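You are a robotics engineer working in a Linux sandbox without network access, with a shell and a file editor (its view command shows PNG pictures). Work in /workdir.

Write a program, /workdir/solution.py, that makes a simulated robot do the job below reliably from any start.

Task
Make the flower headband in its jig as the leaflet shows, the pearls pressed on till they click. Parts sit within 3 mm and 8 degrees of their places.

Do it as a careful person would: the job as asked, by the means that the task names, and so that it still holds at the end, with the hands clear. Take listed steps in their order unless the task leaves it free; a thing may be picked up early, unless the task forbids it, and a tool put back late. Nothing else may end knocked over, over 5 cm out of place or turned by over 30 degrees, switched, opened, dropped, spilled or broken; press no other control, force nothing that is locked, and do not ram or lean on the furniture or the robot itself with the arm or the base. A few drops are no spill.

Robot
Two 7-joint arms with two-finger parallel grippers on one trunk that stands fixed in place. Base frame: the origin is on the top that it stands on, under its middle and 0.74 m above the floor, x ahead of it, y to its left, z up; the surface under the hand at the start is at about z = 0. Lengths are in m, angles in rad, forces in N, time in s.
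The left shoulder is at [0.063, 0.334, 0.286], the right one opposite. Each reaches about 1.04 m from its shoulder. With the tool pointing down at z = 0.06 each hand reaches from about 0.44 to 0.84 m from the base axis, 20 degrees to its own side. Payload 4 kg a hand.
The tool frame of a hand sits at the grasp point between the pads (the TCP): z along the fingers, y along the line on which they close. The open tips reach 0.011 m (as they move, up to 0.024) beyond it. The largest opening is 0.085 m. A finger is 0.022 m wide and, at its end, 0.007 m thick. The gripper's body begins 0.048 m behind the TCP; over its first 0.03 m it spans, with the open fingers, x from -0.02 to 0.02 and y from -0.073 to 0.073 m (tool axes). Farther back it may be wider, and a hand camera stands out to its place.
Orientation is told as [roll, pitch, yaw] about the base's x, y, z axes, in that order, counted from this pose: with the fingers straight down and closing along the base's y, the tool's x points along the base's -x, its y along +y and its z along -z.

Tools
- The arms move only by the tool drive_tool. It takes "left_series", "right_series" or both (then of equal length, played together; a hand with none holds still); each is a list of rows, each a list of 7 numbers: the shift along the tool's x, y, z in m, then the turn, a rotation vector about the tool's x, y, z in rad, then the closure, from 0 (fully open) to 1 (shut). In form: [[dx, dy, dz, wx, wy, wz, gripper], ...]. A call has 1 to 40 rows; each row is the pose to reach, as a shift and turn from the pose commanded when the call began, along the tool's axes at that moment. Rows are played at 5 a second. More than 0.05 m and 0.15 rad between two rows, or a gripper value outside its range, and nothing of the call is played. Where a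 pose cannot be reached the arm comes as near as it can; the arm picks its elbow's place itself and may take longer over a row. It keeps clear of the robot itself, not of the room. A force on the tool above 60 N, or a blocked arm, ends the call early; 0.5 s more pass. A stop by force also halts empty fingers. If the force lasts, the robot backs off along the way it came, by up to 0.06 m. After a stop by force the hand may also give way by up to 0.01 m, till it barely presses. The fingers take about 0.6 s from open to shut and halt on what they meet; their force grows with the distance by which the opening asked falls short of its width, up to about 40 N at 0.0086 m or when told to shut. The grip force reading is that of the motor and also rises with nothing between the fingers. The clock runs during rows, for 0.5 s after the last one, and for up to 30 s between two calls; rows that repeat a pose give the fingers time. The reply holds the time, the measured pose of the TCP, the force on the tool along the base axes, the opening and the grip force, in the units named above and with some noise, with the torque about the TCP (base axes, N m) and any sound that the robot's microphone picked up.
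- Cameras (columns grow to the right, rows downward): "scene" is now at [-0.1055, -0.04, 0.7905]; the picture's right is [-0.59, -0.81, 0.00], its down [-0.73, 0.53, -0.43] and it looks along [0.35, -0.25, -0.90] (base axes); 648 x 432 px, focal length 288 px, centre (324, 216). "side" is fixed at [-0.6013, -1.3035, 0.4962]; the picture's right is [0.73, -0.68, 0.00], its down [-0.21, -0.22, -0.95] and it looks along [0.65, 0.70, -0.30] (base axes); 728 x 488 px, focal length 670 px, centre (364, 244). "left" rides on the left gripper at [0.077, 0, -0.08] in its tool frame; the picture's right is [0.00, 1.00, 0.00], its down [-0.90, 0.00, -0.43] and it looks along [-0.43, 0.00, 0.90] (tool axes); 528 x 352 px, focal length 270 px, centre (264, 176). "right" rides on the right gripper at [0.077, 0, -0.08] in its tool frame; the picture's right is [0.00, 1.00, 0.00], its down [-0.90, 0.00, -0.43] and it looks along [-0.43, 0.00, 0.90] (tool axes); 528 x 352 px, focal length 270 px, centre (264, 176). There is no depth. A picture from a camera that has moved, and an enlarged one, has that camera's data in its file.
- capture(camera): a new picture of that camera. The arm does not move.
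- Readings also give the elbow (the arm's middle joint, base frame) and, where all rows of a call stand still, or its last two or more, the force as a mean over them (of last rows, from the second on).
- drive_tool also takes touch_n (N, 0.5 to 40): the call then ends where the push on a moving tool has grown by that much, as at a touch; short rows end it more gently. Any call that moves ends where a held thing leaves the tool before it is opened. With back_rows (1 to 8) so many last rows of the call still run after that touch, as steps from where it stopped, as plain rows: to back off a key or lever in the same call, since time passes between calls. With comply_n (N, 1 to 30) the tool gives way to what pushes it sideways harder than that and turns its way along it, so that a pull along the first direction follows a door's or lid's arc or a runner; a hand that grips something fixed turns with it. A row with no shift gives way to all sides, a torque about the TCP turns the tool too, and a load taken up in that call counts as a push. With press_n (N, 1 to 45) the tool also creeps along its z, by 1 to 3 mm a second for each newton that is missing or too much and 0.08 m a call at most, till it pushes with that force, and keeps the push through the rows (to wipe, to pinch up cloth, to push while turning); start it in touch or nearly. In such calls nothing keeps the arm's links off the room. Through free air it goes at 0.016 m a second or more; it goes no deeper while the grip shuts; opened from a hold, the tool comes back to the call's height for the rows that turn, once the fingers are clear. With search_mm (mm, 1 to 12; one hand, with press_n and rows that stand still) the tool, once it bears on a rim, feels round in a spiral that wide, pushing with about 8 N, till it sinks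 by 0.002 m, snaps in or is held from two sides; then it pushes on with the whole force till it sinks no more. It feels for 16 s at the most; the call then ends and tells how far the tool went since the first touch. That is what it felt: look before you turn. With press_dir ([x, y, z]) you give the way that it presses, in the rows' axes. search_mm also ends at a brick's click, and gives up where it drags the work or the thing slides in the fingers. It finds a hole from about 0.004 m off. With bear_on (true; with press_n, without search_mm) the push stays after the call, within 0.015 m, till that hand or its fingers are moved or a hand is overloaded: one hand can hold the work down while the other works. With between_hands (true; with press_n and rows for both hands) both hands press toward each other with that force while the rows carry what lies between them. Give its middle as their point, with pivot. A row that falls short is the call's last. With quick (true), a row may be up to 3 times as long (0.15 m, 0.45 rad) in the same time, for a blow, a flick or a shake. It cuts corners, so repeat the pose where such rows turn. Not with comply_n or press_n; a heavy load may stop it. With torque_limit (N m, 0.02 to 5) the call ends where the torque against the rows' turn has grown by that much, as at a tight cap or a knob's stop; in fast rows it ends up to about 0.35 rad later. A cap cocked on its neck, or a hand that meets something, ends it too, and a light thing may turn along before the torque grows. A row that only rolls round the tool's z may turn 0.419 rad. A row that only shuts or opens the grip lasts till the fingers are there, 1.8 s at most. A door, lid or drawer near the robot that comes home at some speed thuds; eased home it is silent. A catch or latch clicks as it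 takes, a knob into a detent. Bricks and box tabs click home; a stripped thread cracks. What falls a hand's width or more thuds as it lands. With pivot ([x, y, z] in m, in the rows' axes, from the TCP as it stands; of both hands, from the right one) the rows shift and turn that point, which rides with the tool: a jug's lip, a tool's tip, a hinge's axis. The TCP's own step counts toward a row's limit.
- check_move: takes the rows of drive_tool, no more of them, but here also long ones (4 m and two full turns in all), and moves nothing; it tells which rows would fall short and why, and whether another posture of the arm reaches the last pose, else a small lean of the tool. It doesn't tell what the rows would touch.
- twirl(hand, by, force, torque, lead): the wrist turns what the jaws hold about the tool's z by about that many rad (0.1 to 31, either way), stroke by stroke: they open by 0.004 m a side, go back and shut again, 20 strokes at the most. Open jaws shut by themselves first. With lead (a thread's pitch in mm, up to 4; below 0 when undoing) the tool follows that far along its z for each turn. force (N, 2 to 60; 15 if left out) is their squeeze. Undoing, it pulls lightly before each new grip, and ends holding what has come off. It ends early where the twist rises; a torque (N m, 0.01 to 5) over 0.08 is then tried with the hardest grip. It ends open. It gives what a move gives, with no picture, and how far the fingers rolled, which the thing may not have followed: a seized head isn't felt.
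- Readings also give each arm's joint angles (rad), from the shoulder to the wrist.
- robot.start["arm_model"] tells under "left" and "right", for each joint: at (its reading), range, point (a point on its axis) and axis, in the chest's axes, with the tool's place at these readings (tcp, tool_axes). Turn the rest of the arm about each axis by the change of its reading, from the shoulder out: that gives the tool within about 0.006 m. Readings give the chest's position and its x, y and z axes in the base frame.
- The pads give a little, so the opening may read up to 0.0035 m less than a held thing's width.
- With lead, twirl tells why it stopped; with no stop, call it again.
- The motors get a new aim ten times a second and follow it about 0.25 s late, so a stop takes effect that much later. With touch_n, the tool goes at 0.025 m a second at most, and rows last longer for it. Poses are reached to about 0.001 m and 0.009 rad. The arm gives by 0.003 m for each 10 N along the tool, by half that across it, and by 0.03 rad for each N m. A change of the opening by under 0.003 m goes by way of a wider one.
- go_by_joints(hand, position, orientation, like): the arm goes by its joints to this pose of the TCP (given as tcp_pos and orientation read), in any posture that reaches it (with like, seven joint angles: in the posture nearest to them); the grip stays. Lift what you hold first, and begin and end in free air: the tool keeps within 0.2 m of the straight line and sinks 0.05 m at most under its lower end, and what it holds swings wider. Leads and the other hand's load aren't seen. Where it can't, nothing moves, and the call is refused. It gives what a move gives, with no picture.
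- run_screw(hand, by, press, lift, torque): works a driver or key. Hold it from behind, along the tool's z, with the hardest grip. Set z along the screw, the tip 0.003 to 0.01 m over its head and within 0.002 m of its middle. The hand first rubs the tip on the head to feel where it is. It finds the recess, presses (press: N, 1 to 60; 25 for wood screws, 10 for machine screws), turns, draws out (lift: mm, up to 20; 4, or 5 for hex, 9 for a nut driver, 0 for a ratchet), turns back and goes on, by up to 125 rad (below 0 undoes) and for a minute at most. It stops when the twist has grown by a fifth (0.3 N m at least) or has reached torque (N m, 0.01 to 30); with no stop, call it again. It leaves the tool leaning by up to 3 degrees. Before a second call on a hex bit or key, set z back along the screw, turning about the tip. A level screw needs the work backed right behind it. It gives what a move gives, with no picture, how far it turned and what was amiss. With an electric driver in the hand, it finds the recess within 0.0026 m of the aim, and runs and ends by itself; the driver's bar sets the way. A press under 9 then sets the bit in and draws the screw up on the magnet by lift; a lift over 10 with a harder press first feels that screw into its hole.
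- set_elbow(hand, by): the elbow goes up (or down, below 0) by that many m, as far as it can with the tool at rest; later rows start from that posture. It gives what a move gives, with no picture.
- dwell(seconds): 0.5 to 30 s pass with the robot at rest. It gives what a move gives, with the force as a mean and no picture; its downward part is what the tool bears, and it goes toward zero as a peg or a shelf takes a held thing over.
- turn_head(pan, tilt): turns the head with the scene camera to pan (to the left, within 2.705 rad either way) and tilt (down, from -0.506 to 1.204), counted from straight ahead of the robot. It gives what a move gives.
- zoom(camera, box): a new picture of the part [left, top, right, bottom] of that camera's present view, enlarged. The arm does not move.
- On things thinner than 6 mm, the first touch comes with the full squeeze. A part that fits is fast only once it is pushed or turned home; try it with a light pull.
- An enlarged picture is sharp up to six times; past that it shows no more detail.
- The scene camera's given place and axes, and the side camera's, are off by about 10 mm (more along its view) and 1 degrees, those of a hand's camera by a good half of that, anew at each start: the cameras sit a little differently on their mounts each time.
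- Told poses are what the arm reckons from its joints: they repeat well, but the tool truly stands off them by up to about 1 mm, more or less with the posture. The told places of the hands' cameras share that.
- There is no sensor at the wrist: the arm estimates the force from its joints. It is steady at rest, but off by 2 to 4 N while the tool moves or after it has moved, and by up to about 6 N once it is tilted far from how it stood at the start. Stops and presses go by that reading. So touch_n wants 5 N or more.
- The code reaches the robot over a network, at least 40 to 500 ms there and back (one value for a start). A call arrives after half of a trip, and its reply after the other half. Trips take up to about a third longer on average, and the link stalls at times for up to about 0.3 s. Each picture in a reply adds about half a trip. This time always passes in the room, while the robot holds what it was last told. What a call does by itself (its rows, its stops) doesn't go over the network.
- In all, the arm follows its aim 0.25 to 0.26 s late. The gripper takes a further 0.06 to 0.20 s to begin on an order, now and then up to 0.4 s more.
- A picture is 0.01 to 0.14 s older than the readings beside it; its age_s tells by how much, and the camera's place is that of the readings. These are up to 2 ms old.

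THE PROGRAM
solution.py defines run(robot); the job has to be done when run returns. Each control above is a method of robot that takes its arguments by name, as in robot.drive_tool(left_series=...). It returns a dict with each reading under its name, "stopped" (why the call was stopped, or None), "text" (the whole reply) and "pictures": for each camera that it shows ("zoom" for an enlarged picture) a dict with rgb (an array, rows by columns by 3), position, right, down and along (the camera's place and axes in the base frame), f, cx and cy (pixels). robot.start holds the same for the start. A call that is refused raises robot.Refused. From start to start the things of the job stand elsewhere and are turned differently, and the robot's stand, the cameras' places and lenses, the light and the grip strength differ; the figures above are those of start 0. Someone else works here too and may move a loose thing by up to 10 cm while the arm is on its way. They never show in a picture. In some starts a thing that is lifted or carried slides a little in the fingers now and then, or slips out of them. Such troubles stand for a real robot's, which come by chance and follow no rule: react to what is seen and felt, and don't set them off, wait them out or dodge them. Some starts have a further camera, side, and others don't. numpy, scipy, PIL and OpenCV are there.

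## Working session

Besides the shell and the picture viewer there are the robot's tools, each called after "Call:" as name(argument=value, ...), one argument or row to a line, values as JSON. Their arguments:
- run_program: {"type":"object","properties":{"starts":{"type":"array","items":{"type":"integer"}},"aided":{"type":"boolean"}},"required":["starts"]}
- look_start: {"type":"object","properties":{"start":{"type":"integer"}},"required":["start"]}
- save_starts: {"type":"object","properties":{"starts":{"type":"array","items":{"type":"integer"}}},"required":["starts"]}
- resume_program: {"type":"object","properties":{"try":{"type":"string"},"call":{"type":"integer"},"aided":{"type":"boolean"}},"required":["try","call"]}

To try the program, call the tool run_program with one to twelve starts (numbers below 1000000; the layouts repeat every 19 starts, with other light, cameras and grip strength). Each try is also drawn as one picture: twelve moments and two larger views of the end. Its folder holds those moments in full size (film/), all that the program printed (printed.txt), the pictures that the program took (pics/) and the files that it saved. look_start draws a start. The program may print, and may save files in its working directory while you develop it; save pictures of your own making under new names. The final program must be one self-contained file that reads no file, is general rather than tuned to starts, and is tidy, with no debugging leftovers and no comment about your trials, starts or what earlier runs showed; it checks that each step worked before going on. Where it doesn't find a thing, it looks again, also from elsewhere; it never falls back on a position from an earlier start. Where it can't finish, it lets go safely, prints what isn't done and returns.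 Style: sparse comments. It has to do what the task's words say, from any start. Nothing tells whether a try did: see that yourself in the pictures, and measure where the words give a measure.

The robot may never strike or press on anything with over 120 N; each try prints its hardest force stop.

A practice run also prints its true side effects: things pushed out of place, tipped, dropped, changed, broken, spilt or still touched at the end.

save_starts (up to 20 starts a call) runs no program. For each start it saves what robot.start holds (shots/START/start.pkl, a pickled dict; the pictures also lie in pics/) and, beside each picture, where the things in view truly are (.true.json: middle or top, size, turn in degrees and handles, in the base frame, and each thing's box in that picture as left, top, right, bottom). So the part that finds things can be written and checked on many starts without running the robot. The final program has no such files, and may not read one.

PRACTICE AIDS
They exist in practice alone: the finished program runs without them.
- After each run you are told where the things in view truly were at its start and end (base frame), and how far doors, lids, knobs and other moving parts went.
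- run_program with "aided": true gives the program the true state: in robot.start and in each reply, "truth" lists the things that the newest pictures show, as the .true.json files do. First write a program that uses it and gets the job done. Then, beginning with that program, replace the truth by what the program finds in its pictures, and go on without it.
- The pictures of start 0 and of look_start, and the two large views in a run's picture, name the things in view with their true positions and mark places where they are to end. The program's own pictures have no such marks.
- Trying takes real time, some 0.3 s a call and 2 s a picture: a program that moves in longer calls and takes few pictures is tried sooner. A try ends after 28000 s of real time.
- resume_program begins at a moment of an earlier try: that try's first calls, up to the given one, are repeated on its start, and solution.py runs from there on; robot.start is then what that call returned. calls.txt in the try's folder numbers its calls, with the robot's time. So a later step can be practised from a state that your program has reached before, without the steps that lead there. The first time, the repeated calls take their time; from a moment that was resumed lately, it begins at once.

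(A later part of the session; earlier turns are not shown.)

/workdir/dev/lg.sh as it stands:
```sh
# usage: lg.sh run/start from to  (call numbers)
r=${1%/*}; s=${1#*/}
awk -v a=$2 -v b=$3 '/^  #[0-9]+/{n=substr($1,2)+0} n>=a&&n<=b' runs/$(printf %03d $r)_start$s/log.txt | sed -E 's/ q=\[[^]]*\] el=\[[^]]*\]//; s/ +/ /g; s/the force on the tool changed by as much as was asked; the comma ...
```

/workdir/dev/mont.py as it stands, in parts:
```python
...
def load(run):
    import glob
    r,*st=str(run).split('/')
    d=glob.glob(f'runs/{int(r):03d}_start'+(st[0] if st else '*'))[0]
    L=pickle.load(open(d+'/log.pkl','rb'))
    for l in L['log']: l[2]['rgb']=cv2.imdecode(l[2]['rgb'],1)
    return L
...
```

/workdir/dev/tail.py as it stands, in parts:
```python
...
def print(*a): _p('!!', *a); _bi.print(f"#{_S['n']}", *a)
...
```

```bash
cd /workdir && cat runs/027_start21/printed.txt | cut -c1-170 | head -40; echo; sh dev/lg.sh 27/21 784 950 150 | grep -vE " pic |observe|err=|fit[0-9]+ (<listcomp>|ring_posture)|check:" | head -120
```

```text
#31 LOOKOUT r [ 0.01  0.07 -0.1 ] q3 -1.222
#57 BAND r 0 off [0.42 0.38] -0.17 max 0.6 at lookout 0.004 q3 -1.614
#357 pearl (middle): it slipped out of the fingers; looking again
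#365 BAND r 10 off [-0.08  0.37] -0.37 max 0.4 at lookout 0.003 q3 -1.405
#391 found pearl at [ 31.94 107.5   -4.91] tilt 133 (true 133, off [-0.15  0.19  0.09])
#399 pearl (middle): the fingers met something; looking again
#406 BAND r 10 off [0.05 0.38] -0.30 max 0.4 at lookout 0.006 q3 -0.874
#428 found pearl at [ 31.94 107.5   -4.48] tilt 133 (true 133, off [-0.15  0.19  0.52])
#435 pearl (middle): the fingers met something; looking again
#442 BAND r 10 off [0.07 0.39] -0.34 max 0.4 at lookout 0.006 q3 -0.82
#464 found pearl at [ 31.84 107.55  -4.7 ] tilt 133 (true 133, off [-0.25  0.24  0.3 ])
#470 dragged pearl at [ 31.84 107.55  -4.7 ] tilt 133 (true 124, off [ 2.75 -5.76 -0.7 ]) way [-0.71  0.71  0.  ]
#477 BAND r 10 off [-0.26  0.56] -0.33 max 0.6 at lookout 0.009 q3 -0.862
#499 found pearl at [ 29.29 112.73  -4.68] tilt 132 (true 134, off [ 0.19  0.42 -0.68])
#505 dragged pearl at [ 29.29 112.73  -4.68] tilt 132 (true 85, off [ 4.19 -3.58 -3.68]) way [-0.87  0.5   0.  ]
#512 BAND r 10 off [0.05 0.33] -0.34 max 0.4 at lookout 0.004 q3 -0.747
#534 found pearl at [ 40.63 112.97  -4.92] tilt 136 (true 133, off [-0.46  0.66  0.08])
#542 pearl (middle): the fingers met something; looking again
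#549 BAND r 10 off [0.07 0.35] -0.35 max 0.4 at lookout 0.008 q3 -0.744
#571 found pearl at [ 40.62 113.09  -5.05] tilt 136 (true 133, off [-0.47  0.79 -0.05])
#578 pearl (middle): the fingers met something; looking again
#585 BAND r 10 off [-0.09  0.55] -0.31 max 0.6 at lookout 0.004 q3 -0.593
#607 found pearl at [ 40.66 113.12  -4.79] tilt 136 (true 133, off [-0.43  0.82  0.21])
#614 dragged pearl at [ 40.66 113.12  -4.79] tilt 136 (true 76, off [-8.43 -4.18 -1.79]) way [ 0.87  0.5  -0.  ]
#621 BAND r 10 off [0.05 0.42] -0.35 max 0.4 at lookout 0.009 q3 -0.433
#643 found pearl at [ 35.83 110.23  -4.7 ] tilt 134 (true 133, off [-0.26 -0.08  0.3 ])
#649 dragged pearl at [ 35.83 110.23  -4.7 ] tilt 134 (true 74, off [ 5.74 -6.08 -1.7 ]) way [-0.71  0.71  0.  ]
#656 BAND r 10 off [0.08 0.69] -0.34 max 0.7 at lookout 0.011 q3 -0.246
#678 found pearl at [ 47.26 113.81  -4.76] tilt 136 (true 133, off [0.17 0.51 0.24])
#684 dragged pearl at [ 47.26 113.81  -4.76] tilt 136 (true 84, off [ 3.17 -8.49 -0.76]) way [-0.26  0.97  0.  ]
#691 BAND r 10 off [0.07 0.44] -0.33 max 0.4 at lookout 0.006 q3 0.154
#713 found pearl at [ 42.07 121.92  -4.1 ] tilt 99 (true 96, off [-0.04  0.62 -0.1 ])
#720 dragged pearl at [ 42.07 121.92  -4.1 ] tilt 99 (true 68, off [-9.04 -2.38 -1.1 ]) way [ 0.97  0.26 -0.  ]
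#727 BAND r 10 off [0.14 0.54] -0.35 max 0.6 at lookout 0.005 q3 0.316
#749 found pearl at [ 39.8  105.27  -4.58] tilt 131 (true 133, off [-0.28  0.97  0.42])
#755 dragged pearl at [ 39.8  105.27  -4.58] tilt 131 (true 127, off [-0.28 -8.03 -0.58]) way [0. 1. 0.]
#762 BAND r 10 off [0.34 0.47] -0.35 max 0.7 at lookout 0.008 q3 0.651
#784 found pearl at [ 41.19 113.4   -4.51] tilt 133 (true 133, off [0.1  0.1  0.49])
#808 BAND r 10 off [0.04 0.57] -0.34 max 0.6 at lookout 0.004 q3 0.763
#830 found pearl at [-7.66  1.61  7.02] tilt 133 (true 133, off [0.41 0.24 0.02])

!! found pearl at [ 41.19 113.4 -4.51] tilt 133 (true 133, off [0.1 0.1 0.49])
 plan right lean=6 hold=[ 2.88 -0.77 19.47] w=0.016 twist=-46->48
 #787 t=975.0 r n=11 p=[ 309.3 -357.6 88.3] w=28.3 F=[-1.5, -0.2, 0.1] 
 fit230 grasp pearl p=[ 311.13 -360.82 7.45] yaw=-125.3 tilt=132.6 d=[-0.07 0.06 0 ] [0 0 0.] shares=[1.0, 1.0, 1.0] | truth d=[0.13 0.18 0.45] yaw=15
 #789 t=976.9 r n=3 p=[ 307.8 -358.5 57.8] w=28.3 F=[-1.1, -1.9, 1.9] 
 #790 t=978.3 r n=3 p=[ 309.5 -358. 46. ] w=28.3 F=[-0.7, -1.5, 0.5] 
 #791 t=980.2 r n=6 p=[ 309. -357.7 27.6] w=28.3 F=[-1.6, -2.0, 0.4] {'touch_n': 8} 
 #792 t=981.8 r n=3 p=[ 309.2 -357.8 27.6] w=15.5 F=[-1.7, -1.5, -0.1] 
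 #793 t=983.4 r n=4 p=[ 309.5 -357.5 35.5] w=15.5 F=[0.0, 0.0, 0.8] 
 #794 t=985.1 r n=5 p=[ 308.7 -358.1 95.4] w=15.5 F=[-1.3, 0.1, -0.1] 
 #796 t=988.8 r n=13 p=[ 258.8 -476. 95.2] w=15.5 F=[-0.6, -2.0, 0.3] 
 #797 t=990.3 r n=4 p=[ 258.9 -475.6 66.4] w=15.5 F=[-0.7, -2.1, 1.6] 
 #798 t=991.6 r n=2 p=[ 258.9 -475.6 56.5] w=15.5 F=[-0.3, -1.2, 1.2] 
 #799 t=994.4 r n=10 p=[ 259.2 -475.4 38.5] w=15.5 F=[-0.2, -0.5, 0.4] {'touch_n': 7} 
 #800 t=996.0 r n=3 p=[ 259.5 -475.4 38.6] w=24.4 F=[-1.0, -0.8, 1.2] 
 #801 t=997.7 r n=5 p=[ 258.8 -476. 98.8] w=24.4 F=[0.2, -1.8, 0.4] 
 #802 t=999.5 r n=5 p=[ 258.7 -475.9 159.4] w=24.4 F=[-0.9, -0.6, 0.0] 
 #804 t=1002.3 r n=9 p=[ 259.6 -456.8 137.4] w=85.3 F=[-0.2, -1.7, 1.3] 
!! BAND r 10 off [0.04 0.57] -0.34 max 0.6 at lookout 0.004 q3 0.763
 #819 t=1013.1 r n=11 p=[ 263.4 -439.4 143.6] w=85.3 F=[-2.2, -1.2, -1.0] 
 fit244 inspect pearl p=[ 261.35 -473.62 24.6 ] yaw=0.0 tilt=0.0 d=[ 1.6 -0.69 4.6 ] [0. 0. 0.] shares=[1.0, 1.0, 1.0] | truth d=[-0.65 -0.62 5.6 ] ya
 #823 t=1017.6 r n=11 p=[ 257.4 -476.3 111.3] w=85.3 F=[0.5, -1.7, 1.3] 
 #826 t=1023.1 r n=20 p=[ 265.5 -475.4 111.1] w=85.3 F=[-1.6, -0.6, 1.6] 
 #829 t=1028.0 r n=17 p=[ 262.8 -468.8 111.7] w=85.3 F=[-1.0, 0.9, 1.0] 
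!! found pearl at [-7.66 1.61 7.02] tilt 133 (true 133, off [0.41 0.24 0.02])
 plan right lean=12 hold=[-9.38 0. 19.12] w=0.016 twist=35->127
 #833 t=1033.9 r n=12 p=[ 271.1 -471.3 98.9] w=27.5 F=[-0.4, -1.4, 0.0] 
 fit245 grasp pearl p=[ 261.16 -473.06 17.65] yaw=-37.5 tilt=133.0 d=[ 1.33 1.33 0 ] [0 0. 0.] shares=[0.94, 0.94, 0.86] | truth d=[-0.84 -0.06 -1.35]
 #835 t=1035.8 r n=3 p=[ 269.5 -471.2 67.3] w=27.5 F=[-0.9, -1.7, 0.9] 
 #836 t=1037.2 r n=3 p=[ 269.7 -472.5 56. ] w=27.5 F=[-1.1, -1.3, 1.2] 
 #837 t=1039.1 r n=6 p=[ 270.1 -471.8 37.5] w=27.5 F=[0.4, -1.8, 1.0] {'touch_n': 8} 
 #838 t=1040.8 r n=3 p=[ 270.3 -472. 38.2] w=15.5 F=[0.3, -1.4, 4.0] 
 #839 t=1042.2 r n=3 p=[ 270.3 -471.6 45.6] w=15.5 F=[-0.7, -0.8, -0.4] 
 #840 t=1044.0 r n=5 p=[ 269.8 -471.6 94.9] w=15.5 F=[-1.0, -1.3, 0.8] 
 #842 t=1047.4 r n=12 p=[ 261.6 -477.2 96.2] w=15.5 F=[-0.6, -0.7, -0.8] 
 #843 t=1049.0 r n=4 p=[ 261.2 -476.6 67.9] w=15.5 F=[-0.9, -0.7, -0.1] 
 #844 t=1050.1 r n=2 p=[ 261.4 -477. 58.6] w=15.5 F=[-2.1, -0.8, 0.7] 
 #845 t=1052.9 r n=10 p=[ 261.8 -476.9 40.6] w=15.5 F=[-0.4, -0.5, 1.2] {'touch_n': 7} 
 #846 t=1054.6 r n=3 p=[ 261.8 -476.9 40.6] w=24.4 F=[-0.4, -0.5, 0.8] 
 #847 t=1056.4 r n=5 p=[ 261.3 -476.9 100.8] w=24.4 F=[-1.1, -0.1, -1.3] 
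 #849 t=1059.8 r n=12 p=[ 271.1 -470.9 124.1] w=24.4 F=[-0.2, -0.9, -0.4] 
 #851 t=1062.5 r n=8 p=[ 259.3 -457.5 137.8] w=84.8 F=[-0.2, -0.9, -1.1] 
!! BAND r 10 off [0.03 0.52] -0.34 max 0.5 at lookout 0.008 q3 0.616
 #866 t=1072.9 r n=11 p=[ 262.9 -438.7 144.8] w=84.8 F=[-0.8, -1.0, 0.2] 
 fit259 inspect pearl p=[ 262.63 -475.34 20. ] yaw=-0.0 tilt=0.0 d=[ 1.19 -0.99 0. ] [ 0. 0. -0.] shares=[0.85, 0.85, 0.83] | truth d=[-0.37 -0.34 0. 
 #870 t=1077.4 r n=11 p=[ 258.6 -478.8 111. ] w=84.8 F=[-1.2, -0.6, 1.2] 
 #873 t=1082.9 r n=20 p=[ 266.7 -478.4 110.5] w=84.8 F=[-1.2, 0.0, 0.0] 
 #876 t=1087.8 r n=17 p=[ 264. -471.5 111.7] w=84.8 F=[-0.8, -1.7, 0.1] 
!! found pearl at [-6.96 -0.16 7.72] tilt 95 (true 96, off [ 0.1 0.47 -0.28])
 plan right lean=6 hold=[ 1.49 -2.58 19.47] w=0.016 twist=40->-27
 #880 t=1094.0 r n=12 p=[ 259.7 -475.6 99.6] w=27.9 F=[-1.0, -1.2, 0.5] 
 fit260 grasp pearl p=[ 262.79 -474.39 19.89] yaw=84.8 tilt=95.3 d=[-0.08 0.38 0 ] [0 0 0.] shares=[1.0, 1.0, 1.0] | truth d=[-0.21 0.61 -0.11] yaw=16
 #882 t=1095.9 r n=3 p=[ 259. -476.2 69.3] w=27.9 F=[0.6, -1.5, 0.6] 
 #883 t=1097.3 r n=3 p=[ 259.6 -476.4 57.1] w=27.9 F=[0.0, -0.4, 1.4] 
 #884 t=1099.2 r n=6 p=[ 259.6 -475.7 39.7] w=27.9 F=[0.2, -0.9, 1.1] {'touch_n': 8} 
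 #885 t=1101.0 r n=3 p=[ 259.7 -475.8 39.8] w=16.4 F=[0.0, -0.6, 1.5] 
 #886 t=1102.3 r n=3 p=[ 260.2 -476.6 48. ] w=16.4 F=[-0.6, -0.1, -0.4] 
 #887 t=1104.1 r n=5 p=[ 259.8 -476.1 95. ] w=16.4 F=[-0.5, -1.2, 0.5] 
 #889 t=1107.7 r n=13 p=[ 261. -472.1 94.7] w=16.4 F=[-0.5, -0.9, 0.4] 
 #890 t=1109.3 r n=4 p=[ 261.1 -471.9 66.5] w=16.4 F=[-0.2, -1.3, 0.9] 
 #891 t=1110.4 r n=2 p=[ 260.6 -472.1 56.5] w=16.4 F=[0.4, -0.2, 0.3] 
 #892 t=1113.2 r n=10 p=[ 260.8 -471.9 39.7] w=16.4 F=[-2.0, -1.0, 0.0] {'touch_n': 7} 
 #893 t=1114.7 r n=3 p=[ 261.3 -472.2 39.8] w=23.5 F=[-0.5, 0.4, 0.5] 
 #894 t=1116.5 r n=5 p=[ 261.2 -472.7 99.1] w=23.5 F=[-1.7, -0.2, 0.9] 
 #895 t=1118.2 r n=5 p=[ 261. -472.7 159.6] w=23.5 F=[-1.8, -0.4, 0.5] 
 #897 t=1120.7 r n=7 p=[ 259.8 -456.4 137.5] w=85.3 F=[-0.7, -0.8, 1.3] 
!! BAND r 10 off [0.22 0.52] -0.35 max 0.6 at lookout 0.004 q3 0.485
 #912 t=1130.9 r n=8 p=[ 229.7 -483.9 144.9] w=85.3 F=[0.4, -0.6, -0.2] 
 fit274 inspect pearl p=[ 262.99 -473.64 20. ] yaw=-0.0 tilt=0.0 d=[ 0.84 -0.16 0. ] [ 0. 0. -0.] shares=[0.81, 0.81, 0.81] | truth d=[-1.01 0.36 0. ]
 #916 t=1135.4 r n=11 p=[ 263.7 -469.5 110.9] w=85.3 F=[-1.4, -0.2, 0.5] 
 #919 t=1140.2 r n=17 p=[ 267.1 -476.4 111.1] w=85.3 F=[0.4, 0.3, 0.7] 
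 #922 t=1145.7 r n=20 p=[ 259.4 -475.7 111.2] w=85.3 F=[-1.1, -0.4, 0.5] 
!! found pearl at [-5.89 1.01 7.71] tilt 96 (true 96, off [ 0.18 0.64 -0.29])
 plan right lean=12 hold=[-9.38 0. 19.12] w=0.016 twist=31->128
 #926 t=1151.4 r n=13 p=[ 287. -442.4 104.5] w=27.9 F=[-0.7, -2.1, -0.7] 
 #927 t=1154.5 r n=12 p=[ 272.8 -473.8 99.3] w=27.9 F=[-0.9, -0.7, 0.7] 
 fit275 grasp pearl p=[ 264.16 -473.44 19.53] yaw=-58.4 tilt=96.3 d=[0.15 0.12 0. ] [ 0. 0 -0.] shares=[0.85, 0.85, 0.85] | truth d=[ 0.16 0.56 -0.47]
 #929 t=1156.5 r n=3 p=[ 272.2 -473.3 68.5] w=27.9 F=[-1.0, -2.3, 0.5] 
 #930 t=1157.8 r n=3 p=[ 272.8 -473.2 56.9] w=27.9 F=[-0.7, -0.5, 0.0] 
 #931 t=1159.8 r n=6 p=[ 272.6 -472.7 39.1] w=27.9 F=[0.2, -1.7, 0.2] {'touch_n': 8} 
 #932 t=1161.5 r n=3 p=[ 272.7 -472.7 39.2] w=15.5 F=[0.2, -1.3, 0.3] 
 #933 t=1163.1 r n=4 p=[ 272.4 -472.7 47.6] w=15.5 F=[0.0, -0.5, -0.8] 
 #934 t=1164.8 r n=5 p=[ 272.2 -473.2 94.7] w=15.5 F=[-1.4, -2.0, 0.9] 
 #936 t=1168.7 r n=13 p=[ 250.3 -482.3 90.4] w=15.5 F=[-0.7, 0.1, 0.1] 
 #937 t=1170.2 r n=4 p=[ 251. -482.2 63.6] w=15.5 F=[-1.3, 0.1, 2.2] 
 #938 t=1171.6 r n=3 p=[ 250.8 -482.5 52.9] w=15.5 F=[-1.0, 1.7, 1.7] 
 #939 t=1174.3 r n=10 p=[ 250.6 -482.8 36.6] w=15.5 F=[-1.8, -0.9, 4.2] {'touch_n': 7} 
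 #940 t=1176.1 r n=3 p=[ 250.4 -482.9 35.8] w=23.5 F=[-2.2, 0.9, 1.9] 
 #941 t=1178.0 r n=6 p=[ 250.2 -482.7 95.5] w=23.5 F=[-1.9, 1.5, -0.7] 
 #943 t=1181.9 r n=13 p=[ 272.6 -473.6 124.8] w=23.5 F=[-0.6, -1.0, 0.7] 
 #945 t=1184.3 r n=7 p=[ 260.2 -457.6 137.9] w=85.3 F=[-1.1, -0.4, 1.6] 
!! BAND r 10 off [-0.05 0.55] -0.31 max 0.5 at lookout 0.005 q3 0.37
```

```bash
cd /workdir && awk '/^  #[0-9]+/{n=substr($1,2)+0} n>=26&&n<=112' runs/027_start304/log.txt | grep -vE " pic |err=|fit[0-9]+" | sed -E 's/ F=\[[^]]*\]//; s/ el=\[[^]]*\]//; s/ +/ /g' | cut -c1-250; echo; awk '/^  #[0-9]+/{n=substr($1,2)+0} n>=24&&n<=60' runs/021_start19/log.txt | grep -vE " pic |err=|fit[0-9]+" | sed -E 's/ F=\[[^]]*\]//; s/ el=\[[^]]*\]//; s/ +/ /g' | cut -c1-200
```

```text
 #27 t=35.2 r n=6 p=[ 331.7 -535.5 124. ] w=85.3 q=[-1.5 0.81 -1.34 2.09 0.93 1.07 0.98] 
 #30 t=40.4 r n=17 p=[ 258.7 -457.5 137.7] w=85.3 q=[-1.47 0.28 -1.06 2.37 0.4 0.67 -0.41] 
!! LOOKOUT r [ 0.13 -0.08 -0.16] q3 -1.058
== band jig t=40.4 call=31 leads [(1.0, 253, -166)]
 #33 t=48.0 r n=13 p=[ 241. -178.3 218.7] w=85.3 q=[-1.5 0.06 -2.16 2.21 0.05 0.97 0.09] 
 plan right lean=12 hold=[ 5.28 -61.43 27.67] w=0.005 twist=21->-116
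 #38 t=52.5 r n=8 p=[ 173.7 -156.1 88.3] w=19.2 q=[-1.59 -0.42 -2.46 2.38 -0.25 0.63 0.8 ] 
 #40 t=54.4 r n=3 p=[ 172.9 -156.2 58.1] w=19.2 q=[-1.67 -0.51 -2.54 2.41 -0.36 0.51 0.88] 
 #41 t=55.7 r n=3 p=[ 173.6 -156.4 45.8] w=19.2 q=[-1.71 -0.55 -2.58 2.42 -0.4 0.46 0.92] 
 #42 t=57.6 r n=6 p=[ 173.5 -156. 27.4] w=19.2 q=[-1.76 -0.6 -2.65 2.44 -0.47 0.39 0.97] {'touch_n': 8} 
 #43 t=59.3 r n=3 p=[ 173.5 -155.9 27.4] w=5.3 q=[-1.76 -0.6 -2.65 2.44 -0.47 0.39 0.97] 
 #44 t=60.6 r n=3 p=[ 172.6 -155.4 35.4] w=5.3 q=[-1.73 -0.58 -2.61 2.43 -0.44 0.42 0.95] 
 #45 t=62.1 r n=4 p=[ 173.9 -155.6 75.4] w=5.3 q=[-1.61 -0.46 -2.46 2.39 -0.32 0.58 0.85] 
 #46 check: right hand would fall short: row 36, 37, 38, 39 (row 36: joint 1 at its end (1 is at the shoulder); short by 0.006 m and 0.035 rad; another posture of the arm reaches the last pose)
 #47 check: right hand would fall short: row 37, 38, 39 (row 37: joint 1 at its end (1 is at the shoulder); short by 0.019 m and 0.122 rad; another posture of the arm reaches the last pose)
 #48 check: right hand would fall short: row 36, 37, 38, 39 (row 36: joint 1 at its end (1 is at the shoulder); short by 0.016 m and 0.087 rad; another posture of the arm reaches the last pose)
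 #49 check: right hand would fall short: row 37, 38, 39 (row 37: joint 1 at its end (1 is at the shoulder); short by 0.013 m and 0.07 rad; another posture of the arm reaches the last pose)
 #50 check: right hand would fall short: row 37, 38, 39 (row 37: joint 1 at its end (1 is at the shoulder); short by 0.009 m and 0.052 rad; another posture of the arm reaches the last pose)
!! band (jig): no way to its place; looking again
 #51 t=67.3 r n=17 p=[ 173. -156.4 27.6] w=5.3 q=[-1.76 -0.6 -2.65 2.44 -0.47 0.39 0.97] {'touch_n': 6} 
 #52 t=69.0 r n=3 p=[ 173.1 -156.1 27.6] w=12.7 q=[-1.76 -0.6 -2.65 2.44 -0.47 0.39 0.97] 
 #53 t=70.7 r n=5 p=[ 173.3 -156. 87.2] w=12.7 q=[-1.57 -0.43 -2.43 2.38 -0.28 0.63 0.82] 
 #55 t=74.5 r n=14 p=[ 205.7 -418.5 400.2] w=12.7 q=[-2.1 0.54 -2.35 1.77 0.34 1.84 -0.39] 
 #56 t=78.0 r n=14 p=[ -40.2 -602.5 401. ] w=12.7 q=[-2.88 0.81 -2.19 1.59 0.7 1.98 -0.73] 
 #57 t=79.1 l n=2 p=[-39.3 602.1 401. ] w=85.3 q=[-0.59 -0.23 1.07 1.64 0.2 1.61 0.93] 
 #58 go_by_joints {'hand': 'left', 'like': [-1.9200205609230248, 0, 0, 1.6, 0, 1.6, 1.2024229073211483], 'position': [-0.0393, 0.6021, 0.401], 'orientation': [-0.005, 0.002, -2.424]} None
 #59 t=84.2 r n=2 p=[ -39.5 -602.5 401.1] w=12.7 q=[-2.88 0.81 -2.19 1.59 0.7 1.98 -0.73] 
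 #60 go_by_joints {'hand': 'right', 'like': [-1.9195488027591892, 0, 0, 1.6, 0, 1.6, 0.3529516491626459], 'position': [-0.0395, -0.6025, 0.4011], 'orientation': [0.003, 0.003, 1.575]} None
 #62 t=94.3 r n=12 p=[ 232.4 -430.5 392.3] w=85.3 q=[-1.48 -0.35 -0.56 1.8 -0.18 1.65 0.73] 
 #63 t=97.3 r n=12 p=[ 223.6 -182.9 213.4] w=85.3 q=[-0.99 -0.53 -1.15 2.25 -0.52 1.17 1.17] 
 plan right lean=12 hold=[ 5.28 -61.43 27.67] w=0.005 twist=21->-116
 #68 t=101.3 r n=6 p=[ 172.6 -157.3 87.3] w=19.5 q=[-1.19 -0.72 -1.81 2.38 -0.73 0.88 1.41] 
 #70 t=103.1 r n=3 p=[ 172.1 -155.6 58. ] w=19.5 q=[-1.28 -0.77 -1.94 2.4 -0.84 0.81 1.47] 
 #71 t=104.4 r n=3 p=[ 172.3 -155.3 45.8] w=19.5 q=[-1.31 -0.8 -1.98 2.41 -0.89 0.77 1.51] 
 #72 t=106.3 r n=6 p=[ 172.9 -156.1 28.1] w=19.5 q=[-1.36 -0.83 -2.05 2.43 -0.99 0.72 1.58] {'touch_n': 8} 
 #73 t=108.0 r n=3 p=[ 172.4 -155.7 27.9] w=5.3 q=[-1.36 -0.83 -2.05 2.43 -0.99 0.72 1.58] 
 #74 t=109.5 r n=4 p=[ 172. -155.6 35.5] w=5.3 q=[-1.34 -0.81 -2.02 2.42 -0.96 0.74 1.55] 
 #75 t=111.1 r n=4 p=[ 172.6 -155.7 76.4] w=5.3 q=[-1.23 -0.73 -1.86 2.39 -0.77 0.84 1.41] 
 #76 check: right hand would fall short: row 37, 38, 39 (row 37: joint 1 at its end (1 is at the shoulder); short by 0.017 m and 0.105 rad; another posture of the arm reaches the last pose)
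 #77 check: right hand would fall short: row 37, 38, 39 (row 37: joint 1 at its end (1 is at the shoulder); short by 0.016 m and 0.105 rad; another posture of the arm reaches the last pose)
 #78 check: right hand would fall short: row 36, 37, 38, 39 (row 36: joint 1 at its end (1 is at the shoulder); short by 0.011 m and 0.052 rad; another posture of the arm reaches the last pose)
 #79 check: right hand would fall short: row 37, 38, 39 (row 37: joint 1 at its end (1 is at the shoulder); short by 0.009 m and 0.052 rad; another posture of the arm reaches the last pose)
 #80 check: right hand would fall short: row 37, 38, 39 (row 37: joint 1 at its end (1 is at the shoulder); short by 0.005 m and 0.035 rad; another posture of the arm reaches the last pose)
!! band (jig): no way to its place; looking again
 #81 t=116.5 r n=18 p=[ 172.6 -155.8 28.1] w=5.3 q=[-1.36 -0.83 -2.05 2.43 -0.99 0.72 1.58] {'touch_n': 6} 
 #82 t=118.0 r n=3 p=[ 172.6 -155.8 28. ] w=12.7 q=[-1.36 -0.83 -2.05 2.43 -0.99 0.72 1.58] 
 #83 t=119.7 r n=5 p=[ 172.5 -155.5 87.7] w=12.7 q=[-1.2 -0.7 -1.82 2.37 -0.72 0.87 1.38] 
 #85 t=123.6 r n=14 p=[ 209.1 -418.3 400.1] w=12.7 q=[-1.52 -0.36 -0.61 1.77 -0.13 1.74 0.82] 
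 #86 t=127.1 r n=14 p=[ -37.8 -603.2 400.6] w=12.7 q=[-2. -0.05 -0.08 1.61 -0. 1.59 0.36] 
 #87 t=128.2 r n=2 p=[ -37.8 -603.2 400.7] w=12.7 q=[-2. -0.05 -0.08 1.61 -0. 1.58 0.36] 
 #88 go_by_joints {'hand': 'right', 'like': [-1.9104495430637571, 0, 0, 1.6, 0, 1.6, 0.3468608894806309], 'position': [-0.0378, -0.6032, 0.4007], 'orientation': [0.004, -0.002, 1.578]} None
 #90 t=133.1 r n=12 p=[ 233. -431.3 391.8] w=85.3 q=[-1.5 -0.35 -0.57 1.8 -0.19 1.65 0.74] 
 #91 t=136.1 r n=12 p=[ 224.2 -180.7 214. ] w=85.3 q=[-1.01 -0.53 -1.16 2.24 -0.52 1.18 1.17] 
 plan right lean=0 hold=[-2.15 61.46 25.92] w=0.005 twist=46->50
 #97 t=145.3 r n=5 p=[ 293.3 -178.3 85.9] w=19.5 q=[-1.79 -0.63 -1.95 2.33 -0.89 0.78 1.86] 
 #99 t=147.1 r n=3 p=[ 294.4 -178.4 55.8] w=19.5 q=[-1.87 -0.69 -2.05 2.36 -1.04 0.71 1.98] 
 #100 t=148.4 r n=3 p=[ 293.7 -177.6 44.2] w=19.5 q=[-1.9 -0.72 -2.1 2.37 -1.1 0.7 2.04] 
 #101 t=150.3 r n=6 p=[ 293.9 -177.7 26. ] w=19.5 q=[-1.95 -0.76 -2.15 2.38 -1.2 0.67 2.13] {'touch_n': 8} 
 #102 t=152.0 r n=3 p=[ 293.9 -177.6 26. ] w=4.7 q=[-1.95 -0.76 -2.15 2.38 -1.2 0.67 2.13] 
 #103 t=153.5 r n=4 p=[ 294.3 -177.5 34.2] w=4.7 q=[-1.93 -0.74 -2.13 2.37 -1.15 0.68 2.09] 
 #104 t=155.0 r n=4 p=[ 293.3 -177.3 74.5] w=4.7 q=[-1.81 -0.65 -1.98 2.34 -0.95 0.76 1.91] 
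 #106 t=156.4 r n=2 p=[ 333. -177.6 74.1] w=4.7 q=[-1.91 -0.7 -2. 2.24 -0.94 0.81 1.92] 
 #108 t=158.2 r n=3 p=[ 333.8 -176.9 54.7] w=4.7 q=[-1.95 -0.74 -2.07 2.25 -1.01 0.78 2. ] 
 #109 t=159.2 r n=2 p=[ 333.2 -176.5 44.9] w=4.7 q=[-1.98 -0.75 -2.11 2.26 -1.05 0.74 2.03] 
 #110 t=162.0 r n=10 p=[ 333.3 -176.6 28. ] w=4.7 q=[-2.01 -0.79 -2.15 2.27 -1.12 0.72 2.09] {'touch_n': 7} 
 #111 t=163.5 r n=3 p=[ 333.4 -176.5 28. ] w=12.7 q=[-2.01 -0.79 -2.15 2.27 -1.12 0.72 2.09] 
 #112 t=165.4 r n=6 p=[ 333.3 -176.5 87.6] w=12.7 q=[-1.88 -0.67 -1.97 2.22 -0.88 0.84 1.89] 

 #24 t=33.6 r n=11 p=[ 230.3 -389.1 162.2] w=85.3 q=[-1.74 0.5 -1.82 2.45 0.62 0.93 0.26] 
 #27 t=36.4 r n=6 p=[ 331.5 -536.3 123.9] w=85.3 q=[-1.52 0.89 -1.43 2.09 1. 1.15 0.91] 
 #30 t=45.8 r n=19 p=[ -39.7 -603.8 400.5] w=85.3 q=[-3.06 0.63 -2.03 1.59 0.57 1.82 0.38] 
!! UNWIND right [-3.06 0.63 -2.03 1.59 0.57 1.82 0.38]
 #31 t=47.0 r n=2 p=[ -39.4 -603.7 400.6] w=85.3 q=[-3.06 0.63 -2.03 1.59 0.57 1.82 0.38] 
 #32 go_by_joints {'hand': 'right', 'like': [-1.915112699394626, 0, 0, 1.6, 0, 1.6, 1.1975220458061653], 'position': [-0.0394, -0.6037, 0.4006], 'orientation': [0.002, -0.002, 2.424]} None
!! -> [-1.99 -0.05 -0.06 1.61 -0. 1.59 1.21] 53.3
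 refused go_by_joints: it found no way there; nothing moved
!! no flip it found no way there; nothing moved
== band jig t=53.3 call=32 leads [(0.98, 246, -163)]
 #34 t=57.1 r n=12 p=[ 227.5 -436.8 391.1] w=85.3 q=[-1.49 -0.35 -0.56 1.8 -0.17 1.64 1.56] 
 #35 t=60.2 r n=12 p=[ 249.7 -180.1 216.9] w=85.3 q=[-1.11 -0.48 -1.26 2.19 -0.5 1.15 1.94] 
 plan right lean=12 hold=[ 5.28 -61.43 27.67] w=0.005 twist=21->-116
 #40 t=64.3 r n=5 p=[ 173.9 -157. 87.1] w=19.0 q=[-1.2 -0.74 -1.79 2.37 -0.74 0.9 1.41] 
 #42 t=66.3 r n=3 p=[ 174.7 -156.7 57.6] w=19.0 q=[-1.29 -0.78 -1.93 2.4 -0.85 0.81 1.48] 
 #43 t=67.7 r n=3 p=[ 173.8 -157.2 45.5] w=19.0 q=[-1.32 -0.8 -1.97 2.42 -0.91 0.77 1.51] 
 #44 t=69.6 r n=6 p=[ 174.1 -156.4 27.8] w=19.0 q=[-1.36 -0.84 -2.04 2.42 -0.99 0.73 1.57] {'touch_n': 8} 
 #45 t=71.4 r n=3 p=[ 173.9 -156.1 28. ] w=5.1 q=[-1.36 -0.84 -2.04 2.42 -0.99 0.74 1.57] 
 #46 t=72.8 r n=3 p=[ 174.1 -156. 35.9] w=5.1 q=[-1.34 -0.82 -2.01 2.42 -0.95 0.75 1.55] 
 #47 t=74.3 r n=4 p=[ 174.6 -156.3 75.7] w=5.1 q=[-1.24 -0.74 -1.86 2.38 -0.77 0.85 1.42] 
 #48 check: right hand would fall short: row 36, 37, 38, 39 (row 36: joint 1 at its end (1 is at the shoulder); short by 0.004 m and 0.017 rad; another posture of the arm reaches the last pose)
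 #49 check: right hand would fall short: row 37, 38, 39 (row 37: joint 1 at its end (1 is at the shoulder); short by 0.018 m and 0.105 rad; another posture of the arm reaches the last pose)
 #50 check: right hand would fall short: row 36, 37, 38, 39 (row 36: joint 1 at its end (1 is at the shoulder); short by 0.013 m and 0.07 rad; another posture of the arm reaches the last pose)
 #51 check: right hand would fall short: row 37, 38, 39 (row 37: joint 1 at its end (1 is at the shoulder); short by 0.011 m and 0.052 rad; another posture of the arm reaches the last pose)
 #52 check: right hand would fall short: row 37, 38, 39 (row 37: joint 1 at its end (1 is at the shoulder); short by 0.007 m and 0.035 rad; another posture of the arm reaches the last pose)
!! band (jig): no way to its place; looking again
 #53 t=79.9 r n=17 p=[ 174.2 -155.8 27.8] w=5.1 q=[-1.36 -0.84 -2.04 2.42 -0.98 0.74 1.57] {'touch_n': 6} 
 #54 t=81.4 r n=3 p=[ 174.2 -155.8 27.8] w=12.9 q=[-1.36 -0.84 -2.04 2.42 -0.98 0.74 1.57] 
 #55 t=83.3 r n=5 p=[ 174.7 -155.9 88.1] w=12.9 q=[-1.21 -0.72 -1.82 2.37 -0.72 0.89 1.38] 
 #57 t=87.3 r n=14 p=[ 205.2 -418.9 399.5] w=12.9 q=[-1.51 -0.37 -0.59 1.78 -0.13 1.74 0.83] 
 #58 t=90.8 r n=14 p=[ -39.4 -602.5 400.4] w=12.9 q=[-1.99 -0.06 -0.07 1.61 -0. 1.58 0.36] 
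!! UNWIND right [-1.99 -0.06 -0.07 1.61 -0. 1.58 0.36]
 #59 t=92.0 r n=2 p=[ -39.6 -602.6 400.4] w=12.9 q=[-1.99 -0.06 -0.07 1.61 0. 1.58 0.36] 
 #60 go_by_joints {'hand': 'right', 'like': [-1.9156295301488997, 0, 0, 1.6, 0, 1.6, 0.35103687655910676], 'position': [-0.0396, -0.6026, 0.4004], 'orientation': [0.004, 0.0, 1.577]} None
!! -> [-1.99 -0.06 -0.07 1.61 0. 1.58 0.36] 93.5
```

```bash
cd /workdir && sed -n 1,143p src/e_plan.py; sed -n 214,330p src/e_plan.py
```

```text
# ---------------------------------------------------------------- planning

Grip = namedtuple('Grip', 'hold width gape dip cost')
LEANS = deg([0, 6, -6, 12, -12, 18, -18, 24, -24])
HOVER, CARRY_Z, PARK_Z = 0.06, 0.068, 0.40
LEAST_CLEARANCE = 0.008
FLAT_TURNS = deg(np.arange(0, 360, 36))
BODY = [(0.08, 0, -0.092, 0.022), (0, 0, -0.11, 0.05), (0, 0, -0.19, 0.05), (0, 0, -0.29, 0.065)]


def hand_spheres(opening, band=None):
    """The hand, and the band if it holds it in this pose, as spheres in the tool's frame."""
    spheres = list(BODY)
    for side in (1, -1):
        spheres.append((0, side * (0.034 + opening / 5), -0.045, 0.024))
        # Shut fingertips fit wherever a part can lie.
        if opening:
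            spheres.append((0, side * (opening / 2 + 0.005), 0.008, 0.015))
    if band is not None:
        spheres += [(*apply(band, p), 0.003) for p in ARC_R * heading(np.linspace(-ARC_END, ARC_END, 13))]
        spheres += [(*apply(band, post_foot(post)), PAD_R) for post in POSTS]
    return np.array(spheres)


def grips_for(kind, raised=False):
    """Ways to hold a part, each with the tool's pose in the part's frame and the fingertips' dip below its foot."""
    if kind == 'band':
        centre, deepest = BAND_H / 2, -0.0015
        spots = [((ARC_R - 0.0005) * heading(a), a + pi / 2 + flip, 0.005, 0.019, 0.25 if abs(a) < 0.5 else 0)
                 for a in deg([-92, -81, -70, -22, 22, 70, 81, 92]) for flip in (0, pi)]
    elif kind == 'pearl':
        centre, deepest = 0.0, -0.001
        spots = [(np.zeros(3), a, 2 * PEARL_R, 2 * PEARL_R + 0.012, 0) for a in like_turns(kind)]
    else:
        centre, deepest = 0.0, 0.0055 if raised else 0.0002
        across = RINGS[kind].across
        spots = [(np.zeros(3), a, across, across + 0.012, 0) for a in FLAT_TURNS]
    grips = []
    for (point, yaw, width, gape, cost), lean in itertools.product(spots, LEANS):
        slant = abs(np.sin(lean))
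        # A thin grip moves toward the fingertips' lower corner when the tool leans.
        aside = 0.005 * np.sign(lean) if kind != 'band' and deepest < 0.002 else 0.0
        corner = (FINGER_HALF - abs(aside)) * slant
        dip = min(deepest, 0.002 + corner)
        depth = (centre + foot_of(kind) + dip - corner) / np.cos(lean)
        hold = pointing(point + UP * centre, yaw, lean) @ frame([aside, 0, depth - tip_reach(width)])
        grips.append(Grip(hold, width, gape, dip, cost + (8 * slant if deepest < 0.002 else 0) * slant))
    return grips


def corner_grip(width, lean, aside, depth):
    hold = pointing(np.zeros(3), 0, lean) @ frame([aside, 0, depth - tip_reach(width)])
    return Grip(hold, width, width + 0.012, 0.0, 0)


def tippings(kind, pose):
    """Ways to tip an overturned part: a level frame at its middle, a grip in it, the turn about y, the end height."""
    if kind in RINGS:
        across = RINGS[kind].across
        grip = corner_grip(across, deg(-34), -0.0074, 0.0015)
        return [(pose @ frame(yaw=yaw), grip, pi / 2, max(across / 2, 0.016)) for yaw in FLAT_TURNS]
    lying, tilt = frame(apply(pose, -BALL_DROP * UP), yaw=np.arctan2(-pose[1, 2], -pose[0, 2])), tilt_of(pose)
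    # Let go too far from upright, a pearl rolls back; so from its crown it first goes onto its side.
    angle = min(tilt if tilt < deg(112) else tilt - deg(100), deg(67))
    return [(lying, corner_grip(2 * PEARL_R, deg(lean), aside, depth), angle, PEARL_FOOT)
            for lean, aside, depth in ((-12, 0.0052, 0.0038), (-18, 0.0046, 0.0024), (-6, 0.0059, 0.0045))]


def finger_room(poses, gape, tip_z, discs):
    """The least distance from the fingertips to the discs (x, y, top, radius) that reach their height."""
    near = discs[discs[:, 2] > tip_z + 0.001]
    out = near[:, :3] - (poses @ [0, 0, tip_reach(gape), 1])[:, None, :3]
    along, across = (abs(np.sum(out * heading(yaw_of(poses @ DOWN) + a)[:, None], -1)) for a in (0, pi / 2))
    gap = np.hypot(np.maximum(along - FINGER_HALF, 0), np.maximum(abs(across - gape / 2 - 0.005) - 0.005, 0))
    return np.min(gap - near[:, 3], 1, initial=1.0)


def grip_room(kind, pose, grip, discs):
    return finger_room((pose @ grip.hold)[None], grip.gape, pose[2, 3] - foot_of(kind) - grip.dip, discs)[0]


def drags_for(kind, pose, discs, liked):
    """Ways to draw a fallen part along under the shut fingertips, best first: their shift, and grips on its top."""
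    centre, downhill = pose[:3, 3], pose[:3, 2] * (1, 1, 0) * (kind in RINGS)
    half = half_height(kind, pose)
    dip = 0.002 - half - foot_of(kind)
    near = discs[discs[:, 2] > centre[2] - half + 0.003]
    found = []
    for yaw, behind in itertools.product(deg(np.arange(0, 360, 15)), (0.0045, 0.0075, FINGER_HALF)):
        way = heading(yaw)
        tips = (FINGER_HALF - behind) * way + UP * half
        grips = [Grip(pointing(tips, yaw + flip, lean) @ frame(UP * -tip_reach(0)), 0, 0, dip, 0)
                 for lean in LEANS[:5] for flip in (0, pi)]
        room = grip_room(kind, frame(centre), grips[0], discs)
        free = [np.min(norm((near[:, :3] - centre - d * way)[:, :2]) - near[:, 3], initial=radius_of(kind) + d)
                for d in (0.004, 0.012, 0.024)]
        slope = downhill @ way if norm(downhill) < 0.95 else abs(downhill @ way)
        # A pearl rolls back under the fingertips by half their way.
        stroke = 2 * behind - 0.003
        found.append((sum(free) + 0.5 * stroke + 5 * min(room, 0) + 0.05 * slope + liked @ way, stroke * way, grips))
    best = sorted(found, key=lambda item: -item[0])[:8]
    # Leaning fingertips tend to slide over the part, so they come last.
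    return [(stroke, grips[:count]) for count in (2, None) for _, stroke, grips in best]


class Room:
    """What the hands must keep clear of: the head's mast, the arms' feet, the leaflets and the wall."""

    def __init__(self, arms):
        self.columns = [(0, 0, 0.055, 0.07), (0, 0, 0.035, 1.0)] + [(*arm.shoulder[:2], 0.06, 0.36) for arm in arms]
        self.jig = self.leaflet = None
        self.pan = 0.0
        self.failed = []

    def clearance(self, poses, spheres):
        points = np.einsum('nij,sj->nsi', poses[:, :3, :3], spheres[:, :3]) + poses[:, None, :3, 3]
        plates = [(*(d * heading(self.pan))[:2], 0.04, 0.13) for d in (0.035, -0.055)]
        gaps = [np.maximum(norm(points[..., :2] - (x, y)) - radius, points[..., 2] - top)
                for x, y, radius, top in self.columns + plates]
        if self.jig is not None:
            x, y, z = np.moveaxis(apply(inv(self.jig), points), -1, 0)
            gaps.append(WALL_BEHIND_JIG - x)
            gaps.append(np.max([NEXT_LEAFLETS[0] - x, NEXT_LEAFLETS[1] - abs(y), z - LEAFLET_H], 0))
            x, y, z = np.moveaxis(apply(inv(self.leaflet), points), -1, 0)
            before = (z * LEAFLET_LEAN - x * LEAFLET_H) / np.hypot(LEAFLET_LEAN, LEAFLET_H)
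            gaps.append(np.max([before, abs(y) - LEAFLET_W / 2, z - LEAFLET_H], 0) - 0.005)
            # Only the fingers may come near the table and the flowers.
            flowers = np.min([norm((points - apply(self.jig, post_foot(post)))[..., :2]) for post in POSTS], 0)
            above = np.minimum(z - 0.025, np.maximum(flowers - 0.02, z - 0.055))
            gaps.append(np.where(np.arange(len(spheres)) < len(BODY), above, 1))
        return np.min(np.min(gaps, 0) - spheres[:, 3], 1)

    def strain(self, arm, poses, spheres):
        """How awkward each pose is for the arm; infinite where it won't do."""
        span = norm((poses @ WRIST)[:, :3] - arm.shoulder)
        twist, clear = abs(arm.twist(poses)), self.clearance(poses, spheres)
        cost = (ramp(span, 0.285, NEAREST) + ramp(span, 0.66, FARTHEST) + ramp(twist, 1.8, MOST_TWIST)
                + 3 * ramp(clear, 0.035, LEAST_CLEARANCE) + 4 * tilt_of(poses @ DOWN))
        fine = (span > NEAREST) & (span < FARTHEST) & (twist < MOST_TWIST) & (clear > LEAST_CLEARANCE)
        return np.where(fine & (abs(arm.bearing(poses)) < 2.6), cost, np.inf)

            found += [(c, arm, grip, goal) for c, goal in zip(cost, goals) if np.isfinite(c)]
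        return [item[1:] for item in sorted(found, key=lambda item: item[0])]
```

```bash
cd /workdir && export OMP_NUM_THREADS=1 && sh dev/lg.sh 27/21 388 402 220 | grep -vE "observe|check:"; sh dev/lg.sh 27/21 428 436 220 | grep -vE "observe|check:"; sh dev/lg.sh 27/21 534 543 220 | grep -vE "observe|check:";  python3 - <<'E'
import pickle
L=pickle.load(open('runs/027_start21/log.pkl','rb'))
print([ (t['centre'],t['tilt']) for t in L['log'][-1][3]['truth'] if t['name']=='snap pearl'])
print([(i,l[3]['call'],l[0]) for i,l in enumerate(L['log']) if 380<l[3]['call']<440 and not l[0].endswith('observe')])
E
```

```text
 #388 pic 86 right side_views
 #390 t=481.6 r n=20 p=[ 303. -364.7 103.9] w=84.8 F=[-1.1, -1.7, 0.7] 
 #391 pic 87 right side_views
!! found pearl at [ 31.94 107.5 -4.91] tilt 133 (true 133, off [-0.15 0.19 0.09])
 plan right lean=6 hold=[ 0.77 2.88 19.47] w=0.016 twist=-70->23
 #394 t=487.8 r n=15 p=[ 287.2 -383.2 95.9] w=27.9 F=[-0.1, -1.5, 0.9] 
 #395 t=491.6 r n=15 p=[ 302.6 -364. 87.2] w=27.9 F=[0.1, -1.1, 0.1] 
 #396 pic 88 right grasp
 fit72 grasp pearl p=[ 301.75 -366.44 7.05] yaw=-119.4 tilt=133.5 d=[-0.21 -0.32 0 ] [0. 0. 0.] shares=[1.0, 1.0, 1.0] | truth d=[-0.25 0.56 0.05] yaw=-80.0 tilt=133
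 #397 t=493.5 r n=3 p=[ 302.2 -363.9 57.2] w=27.9 F=[0.1, -2.4, -0.3] 
 err=[-0.15 -0.34 -0.2 ] [-0.16 -0.02 0.11]
 #398 t=494.8 r n=3 p=[ 302.5 -363. 45.1] w=27.9 F=[-0.3, -1.7, 0.6] 
 err=[ 0.15 0.56 -0.3 ] [-0.16 -0.02 0.11]
 #399 t=496.7 r n=6 p=[ 302.6 -363.9 31.4] w=27.9 F=[-0.8, -1.5, 1.5] {'touch_n': 8} stopped in row 6 (right hand): the force on the tool changed by as much as was asked; the commanded pose now lies on the row's line, as
 err=[ 0.25 -0.34 4. ] [ 0.08 -0.07 -0.29]
!! pearl (middle): the fingers met something; looking again
 #400 t=498.7 r n=6 p=[ 302.5 -364. 91.8] w=27.9 F=[-2.2, -0.1, 0.6] 
 err=[-0.1 -0.1 0.4] [0. 0. 0.]
 #402 t=501.7 r n=10 p=[ 259.7 -456.9 137.1] w=84.8 F=[-0.4, -1.0, 0.3] 
 #428 pic 106 right side_views
!! found pearl at [ 31.94 107.5 -4.48] tilt 133 (true 133, off [-0.15 0.19 0.52])
 plan right lean=6 hold=[ 0.77 2.88 19.47] w=0.016 twist=-70->23
 #431 t=531.7 r n=7 p=[ 302.7 -363.9 87.2] w=28.3 F=[-0.1, -0.2, 1.3] 
 #432 pic 107 right grasp
 fit87 grasp pearl p=[ 301.82 -366.62 7.48] yaw=-104.4 tilt=133.5 d=[-0.13 -0.15 0 ] [0 0. 0.] shares=[1.0, 1.0, 1.0] | truth d=[-0.18 0.38 0.48] yaw=-80.0 tilt=133
 #433 t=533.5 r n=3 p=[ 301.9 -363.7 57.8] w=28.3 F=[-0.9, -1.2, 0.5] 
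 err=[-0.51 0.04 -0.04] [-0.29 -0.02 -0.01]
 #434 t=534.9 r n=3 p=[ 302.3 -363.3 46.2] w=28.3 F=[-0.6, -0.7, 0.4] 
 err=[-0.11 0.44 0.36] [-0.01 -0.3 -0.12]
 #435 t=536.9 r n=6 p=[ 302.6 -364.3 31.1] w=28.3 F=[0.0, -0.9, 1.0] {'touch_n': 8} stopped in row 6 (right hand): the force on the tool changed by as much as was asked; the commanded pose now lies on the row's line, as 
 err=[ 0.19 -0.56 3.26] [-0.01 -0.19 -0.12]
!! pearl (middle): the fingers met something; looking again
 #436 t=538.6 r n=5 p=[ 302.5 -363.9 91.5] w=28.3 F=[-0.1, -1.0, 0.1] 
 err=[-0.1 0.4 0.4] [ 0.11 0 0 ]
 #534 pic 161 right side_views
!! found pearl at [ 40.63 112.97 -4.92] tilt 136 (true 133, off [-0.46 0.66 0.08])
 plan right lean=6 hold=[-2.11 2.11 19.47] w=0.016 twist=20->-22
 #537 t=662.2 r n=11 p=[ 313.6 -346.5 92.5] w=27.9 F=[0.7, -0.6, 0.1] 
 #538 t=665.2 r n=11 p=[ 307.6 -361.8 88. ] w=27.9 F=[0.6, -0.9, 0.1] 
 #539 pic 162 right grasp
 fit130 grasp pearl p=[ 310.55 -361.29 7.03] yaw=51.5 tilt=135.6 d=[-0.07 0 0 ] [0. 0. 0.] shares=[1.0, 1.0, 1.0] | truth d=[-0.45 0.71 0.03] yaw=-41.0 tilt=133
 #540 t=667.1 r n=3 p=[ 308.1 -361.3 57. ] w=27.9 F=[-0.6, -1.6, 1.1] 
 err=[-0.07 0.46 -0.43] [ 0.13 -0.02 0.16]
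 #541 t=668.4 r n=3 p=[ 308.3 -361.3 45.7] w=27.9 F=[0.0, -1.7, 1.6] 
 err=[0.13 0.46 0.27] [ 0.09 0.1 -0.24]
 #542 t=670.1 r n=6 p=[ 308.3 -362.3 36.2] w=27.9 F=[-1.6, -1.0, 2.2] {'touch_n': 8} stopped in row 4 (right hand): the force on the tool changed by as much as was asked; the commanded pose now lies on the row's line, as
 err=[ 0.13 -0.54 8.77] [ 0.09 0.1 -0.24]
!! pearl (middle): the fingers met something; looking again
 #543 t=672.0 r n=6 p=[ 308.5 -362. 96.3] w=27.9 F=[0.5, -1.8, -0.4] 
 err=[0.2 0.3 0.1] [0.01 0. 0.11]
[([0.326, -0.421, 0.045], 0), ([0.326, -0.528, 0.045], 0), ([0.258, -0.477, 0.019], 0)]
[(83, 381, 'pearl inspect'), (84, 382, 'pearl inspect'), (85, 385, 'pearl side_views'), (86, 388, 'pearl side_views'), (87, 391, 'pearl side_views'), (88, 396, 'pearl grasp'), (102, 418, 'pearl inspect'), (103, 419, 'pearl inspect'), (104, 422, 'pearl side_views'), (105, 425, 'pearl side_views'), (106, 428, 'pearl side_views'), (107, 432, 'pearl grasp')]
```

```bash
cd /workdir && export OMP_NUM_THREADS=1 && python3 dev/dbg.py c2 k1.1 27/21:p83,p87,p88,p162; grep -n "def boards_near" -A22 src/b_view.py
```

```text
288:def boards_near(view, centre):
289-    plan = Plan(view, BOARD_TOP, centre, 0.06, 0.003)
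290-    return plan.points[plan.mean(plan.map('wood') > 0.5, 0, 0.012) > 0.5]
291-
292-
293-def strip_outlines(view, centre, half, leaflet):
294-    """The narrow wooden strip on which the pearls come."""
295-    plan = Plan(view, BOARD_TOP, centre, half, 0.002, leaflet)
296-    wood = cv2.morphologyEx((plan.map('wood') > 0.5).astype(np.uint8), cv2.MORPH_CLOSE, np.ones((5, 5)))
297-    outlines = [cv2.convexHull(plan.points[outline[:, 0, 1], outline[:, 0, 0], :2].astype(np.float32))
298-                for outline in cv2.findContours(wood, cv2.RETR_EXTERNAL, cv2.CHAIN_APPROX_SIMPLE)[0]]
299-    return [outline for outline in outlines
300-            if np.all(abs(np.sort(cv2.minAreaRect(outline)[1])[::-1] - STRIP) < (0.02, 0.016))]
301-
302-
303-def spot_pearls(view, centre, half, z, leaflet):
304-    """Pale spots that are whiter or lighter than all round them; those on the strip rank first."""
305-    plan = Plan(view, z, centre, half, max(0.001, half / 300), leaflet)
306-    maps = plan.map('white'), plan.map('light')
307-    score = np.max([plan.mean(image, 0, 0.006) - plan.mean(image, 0.0105, 0.014) for image in maps], 0)
308-    inside, outside = np.vstack([0.003 * circle(24), 0.0055 * circle(24)]), 0.012 * circle(24)
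309-    strips = strip_outlines(view, centre, half + 0.1, leaflet)
310-    found = []
```

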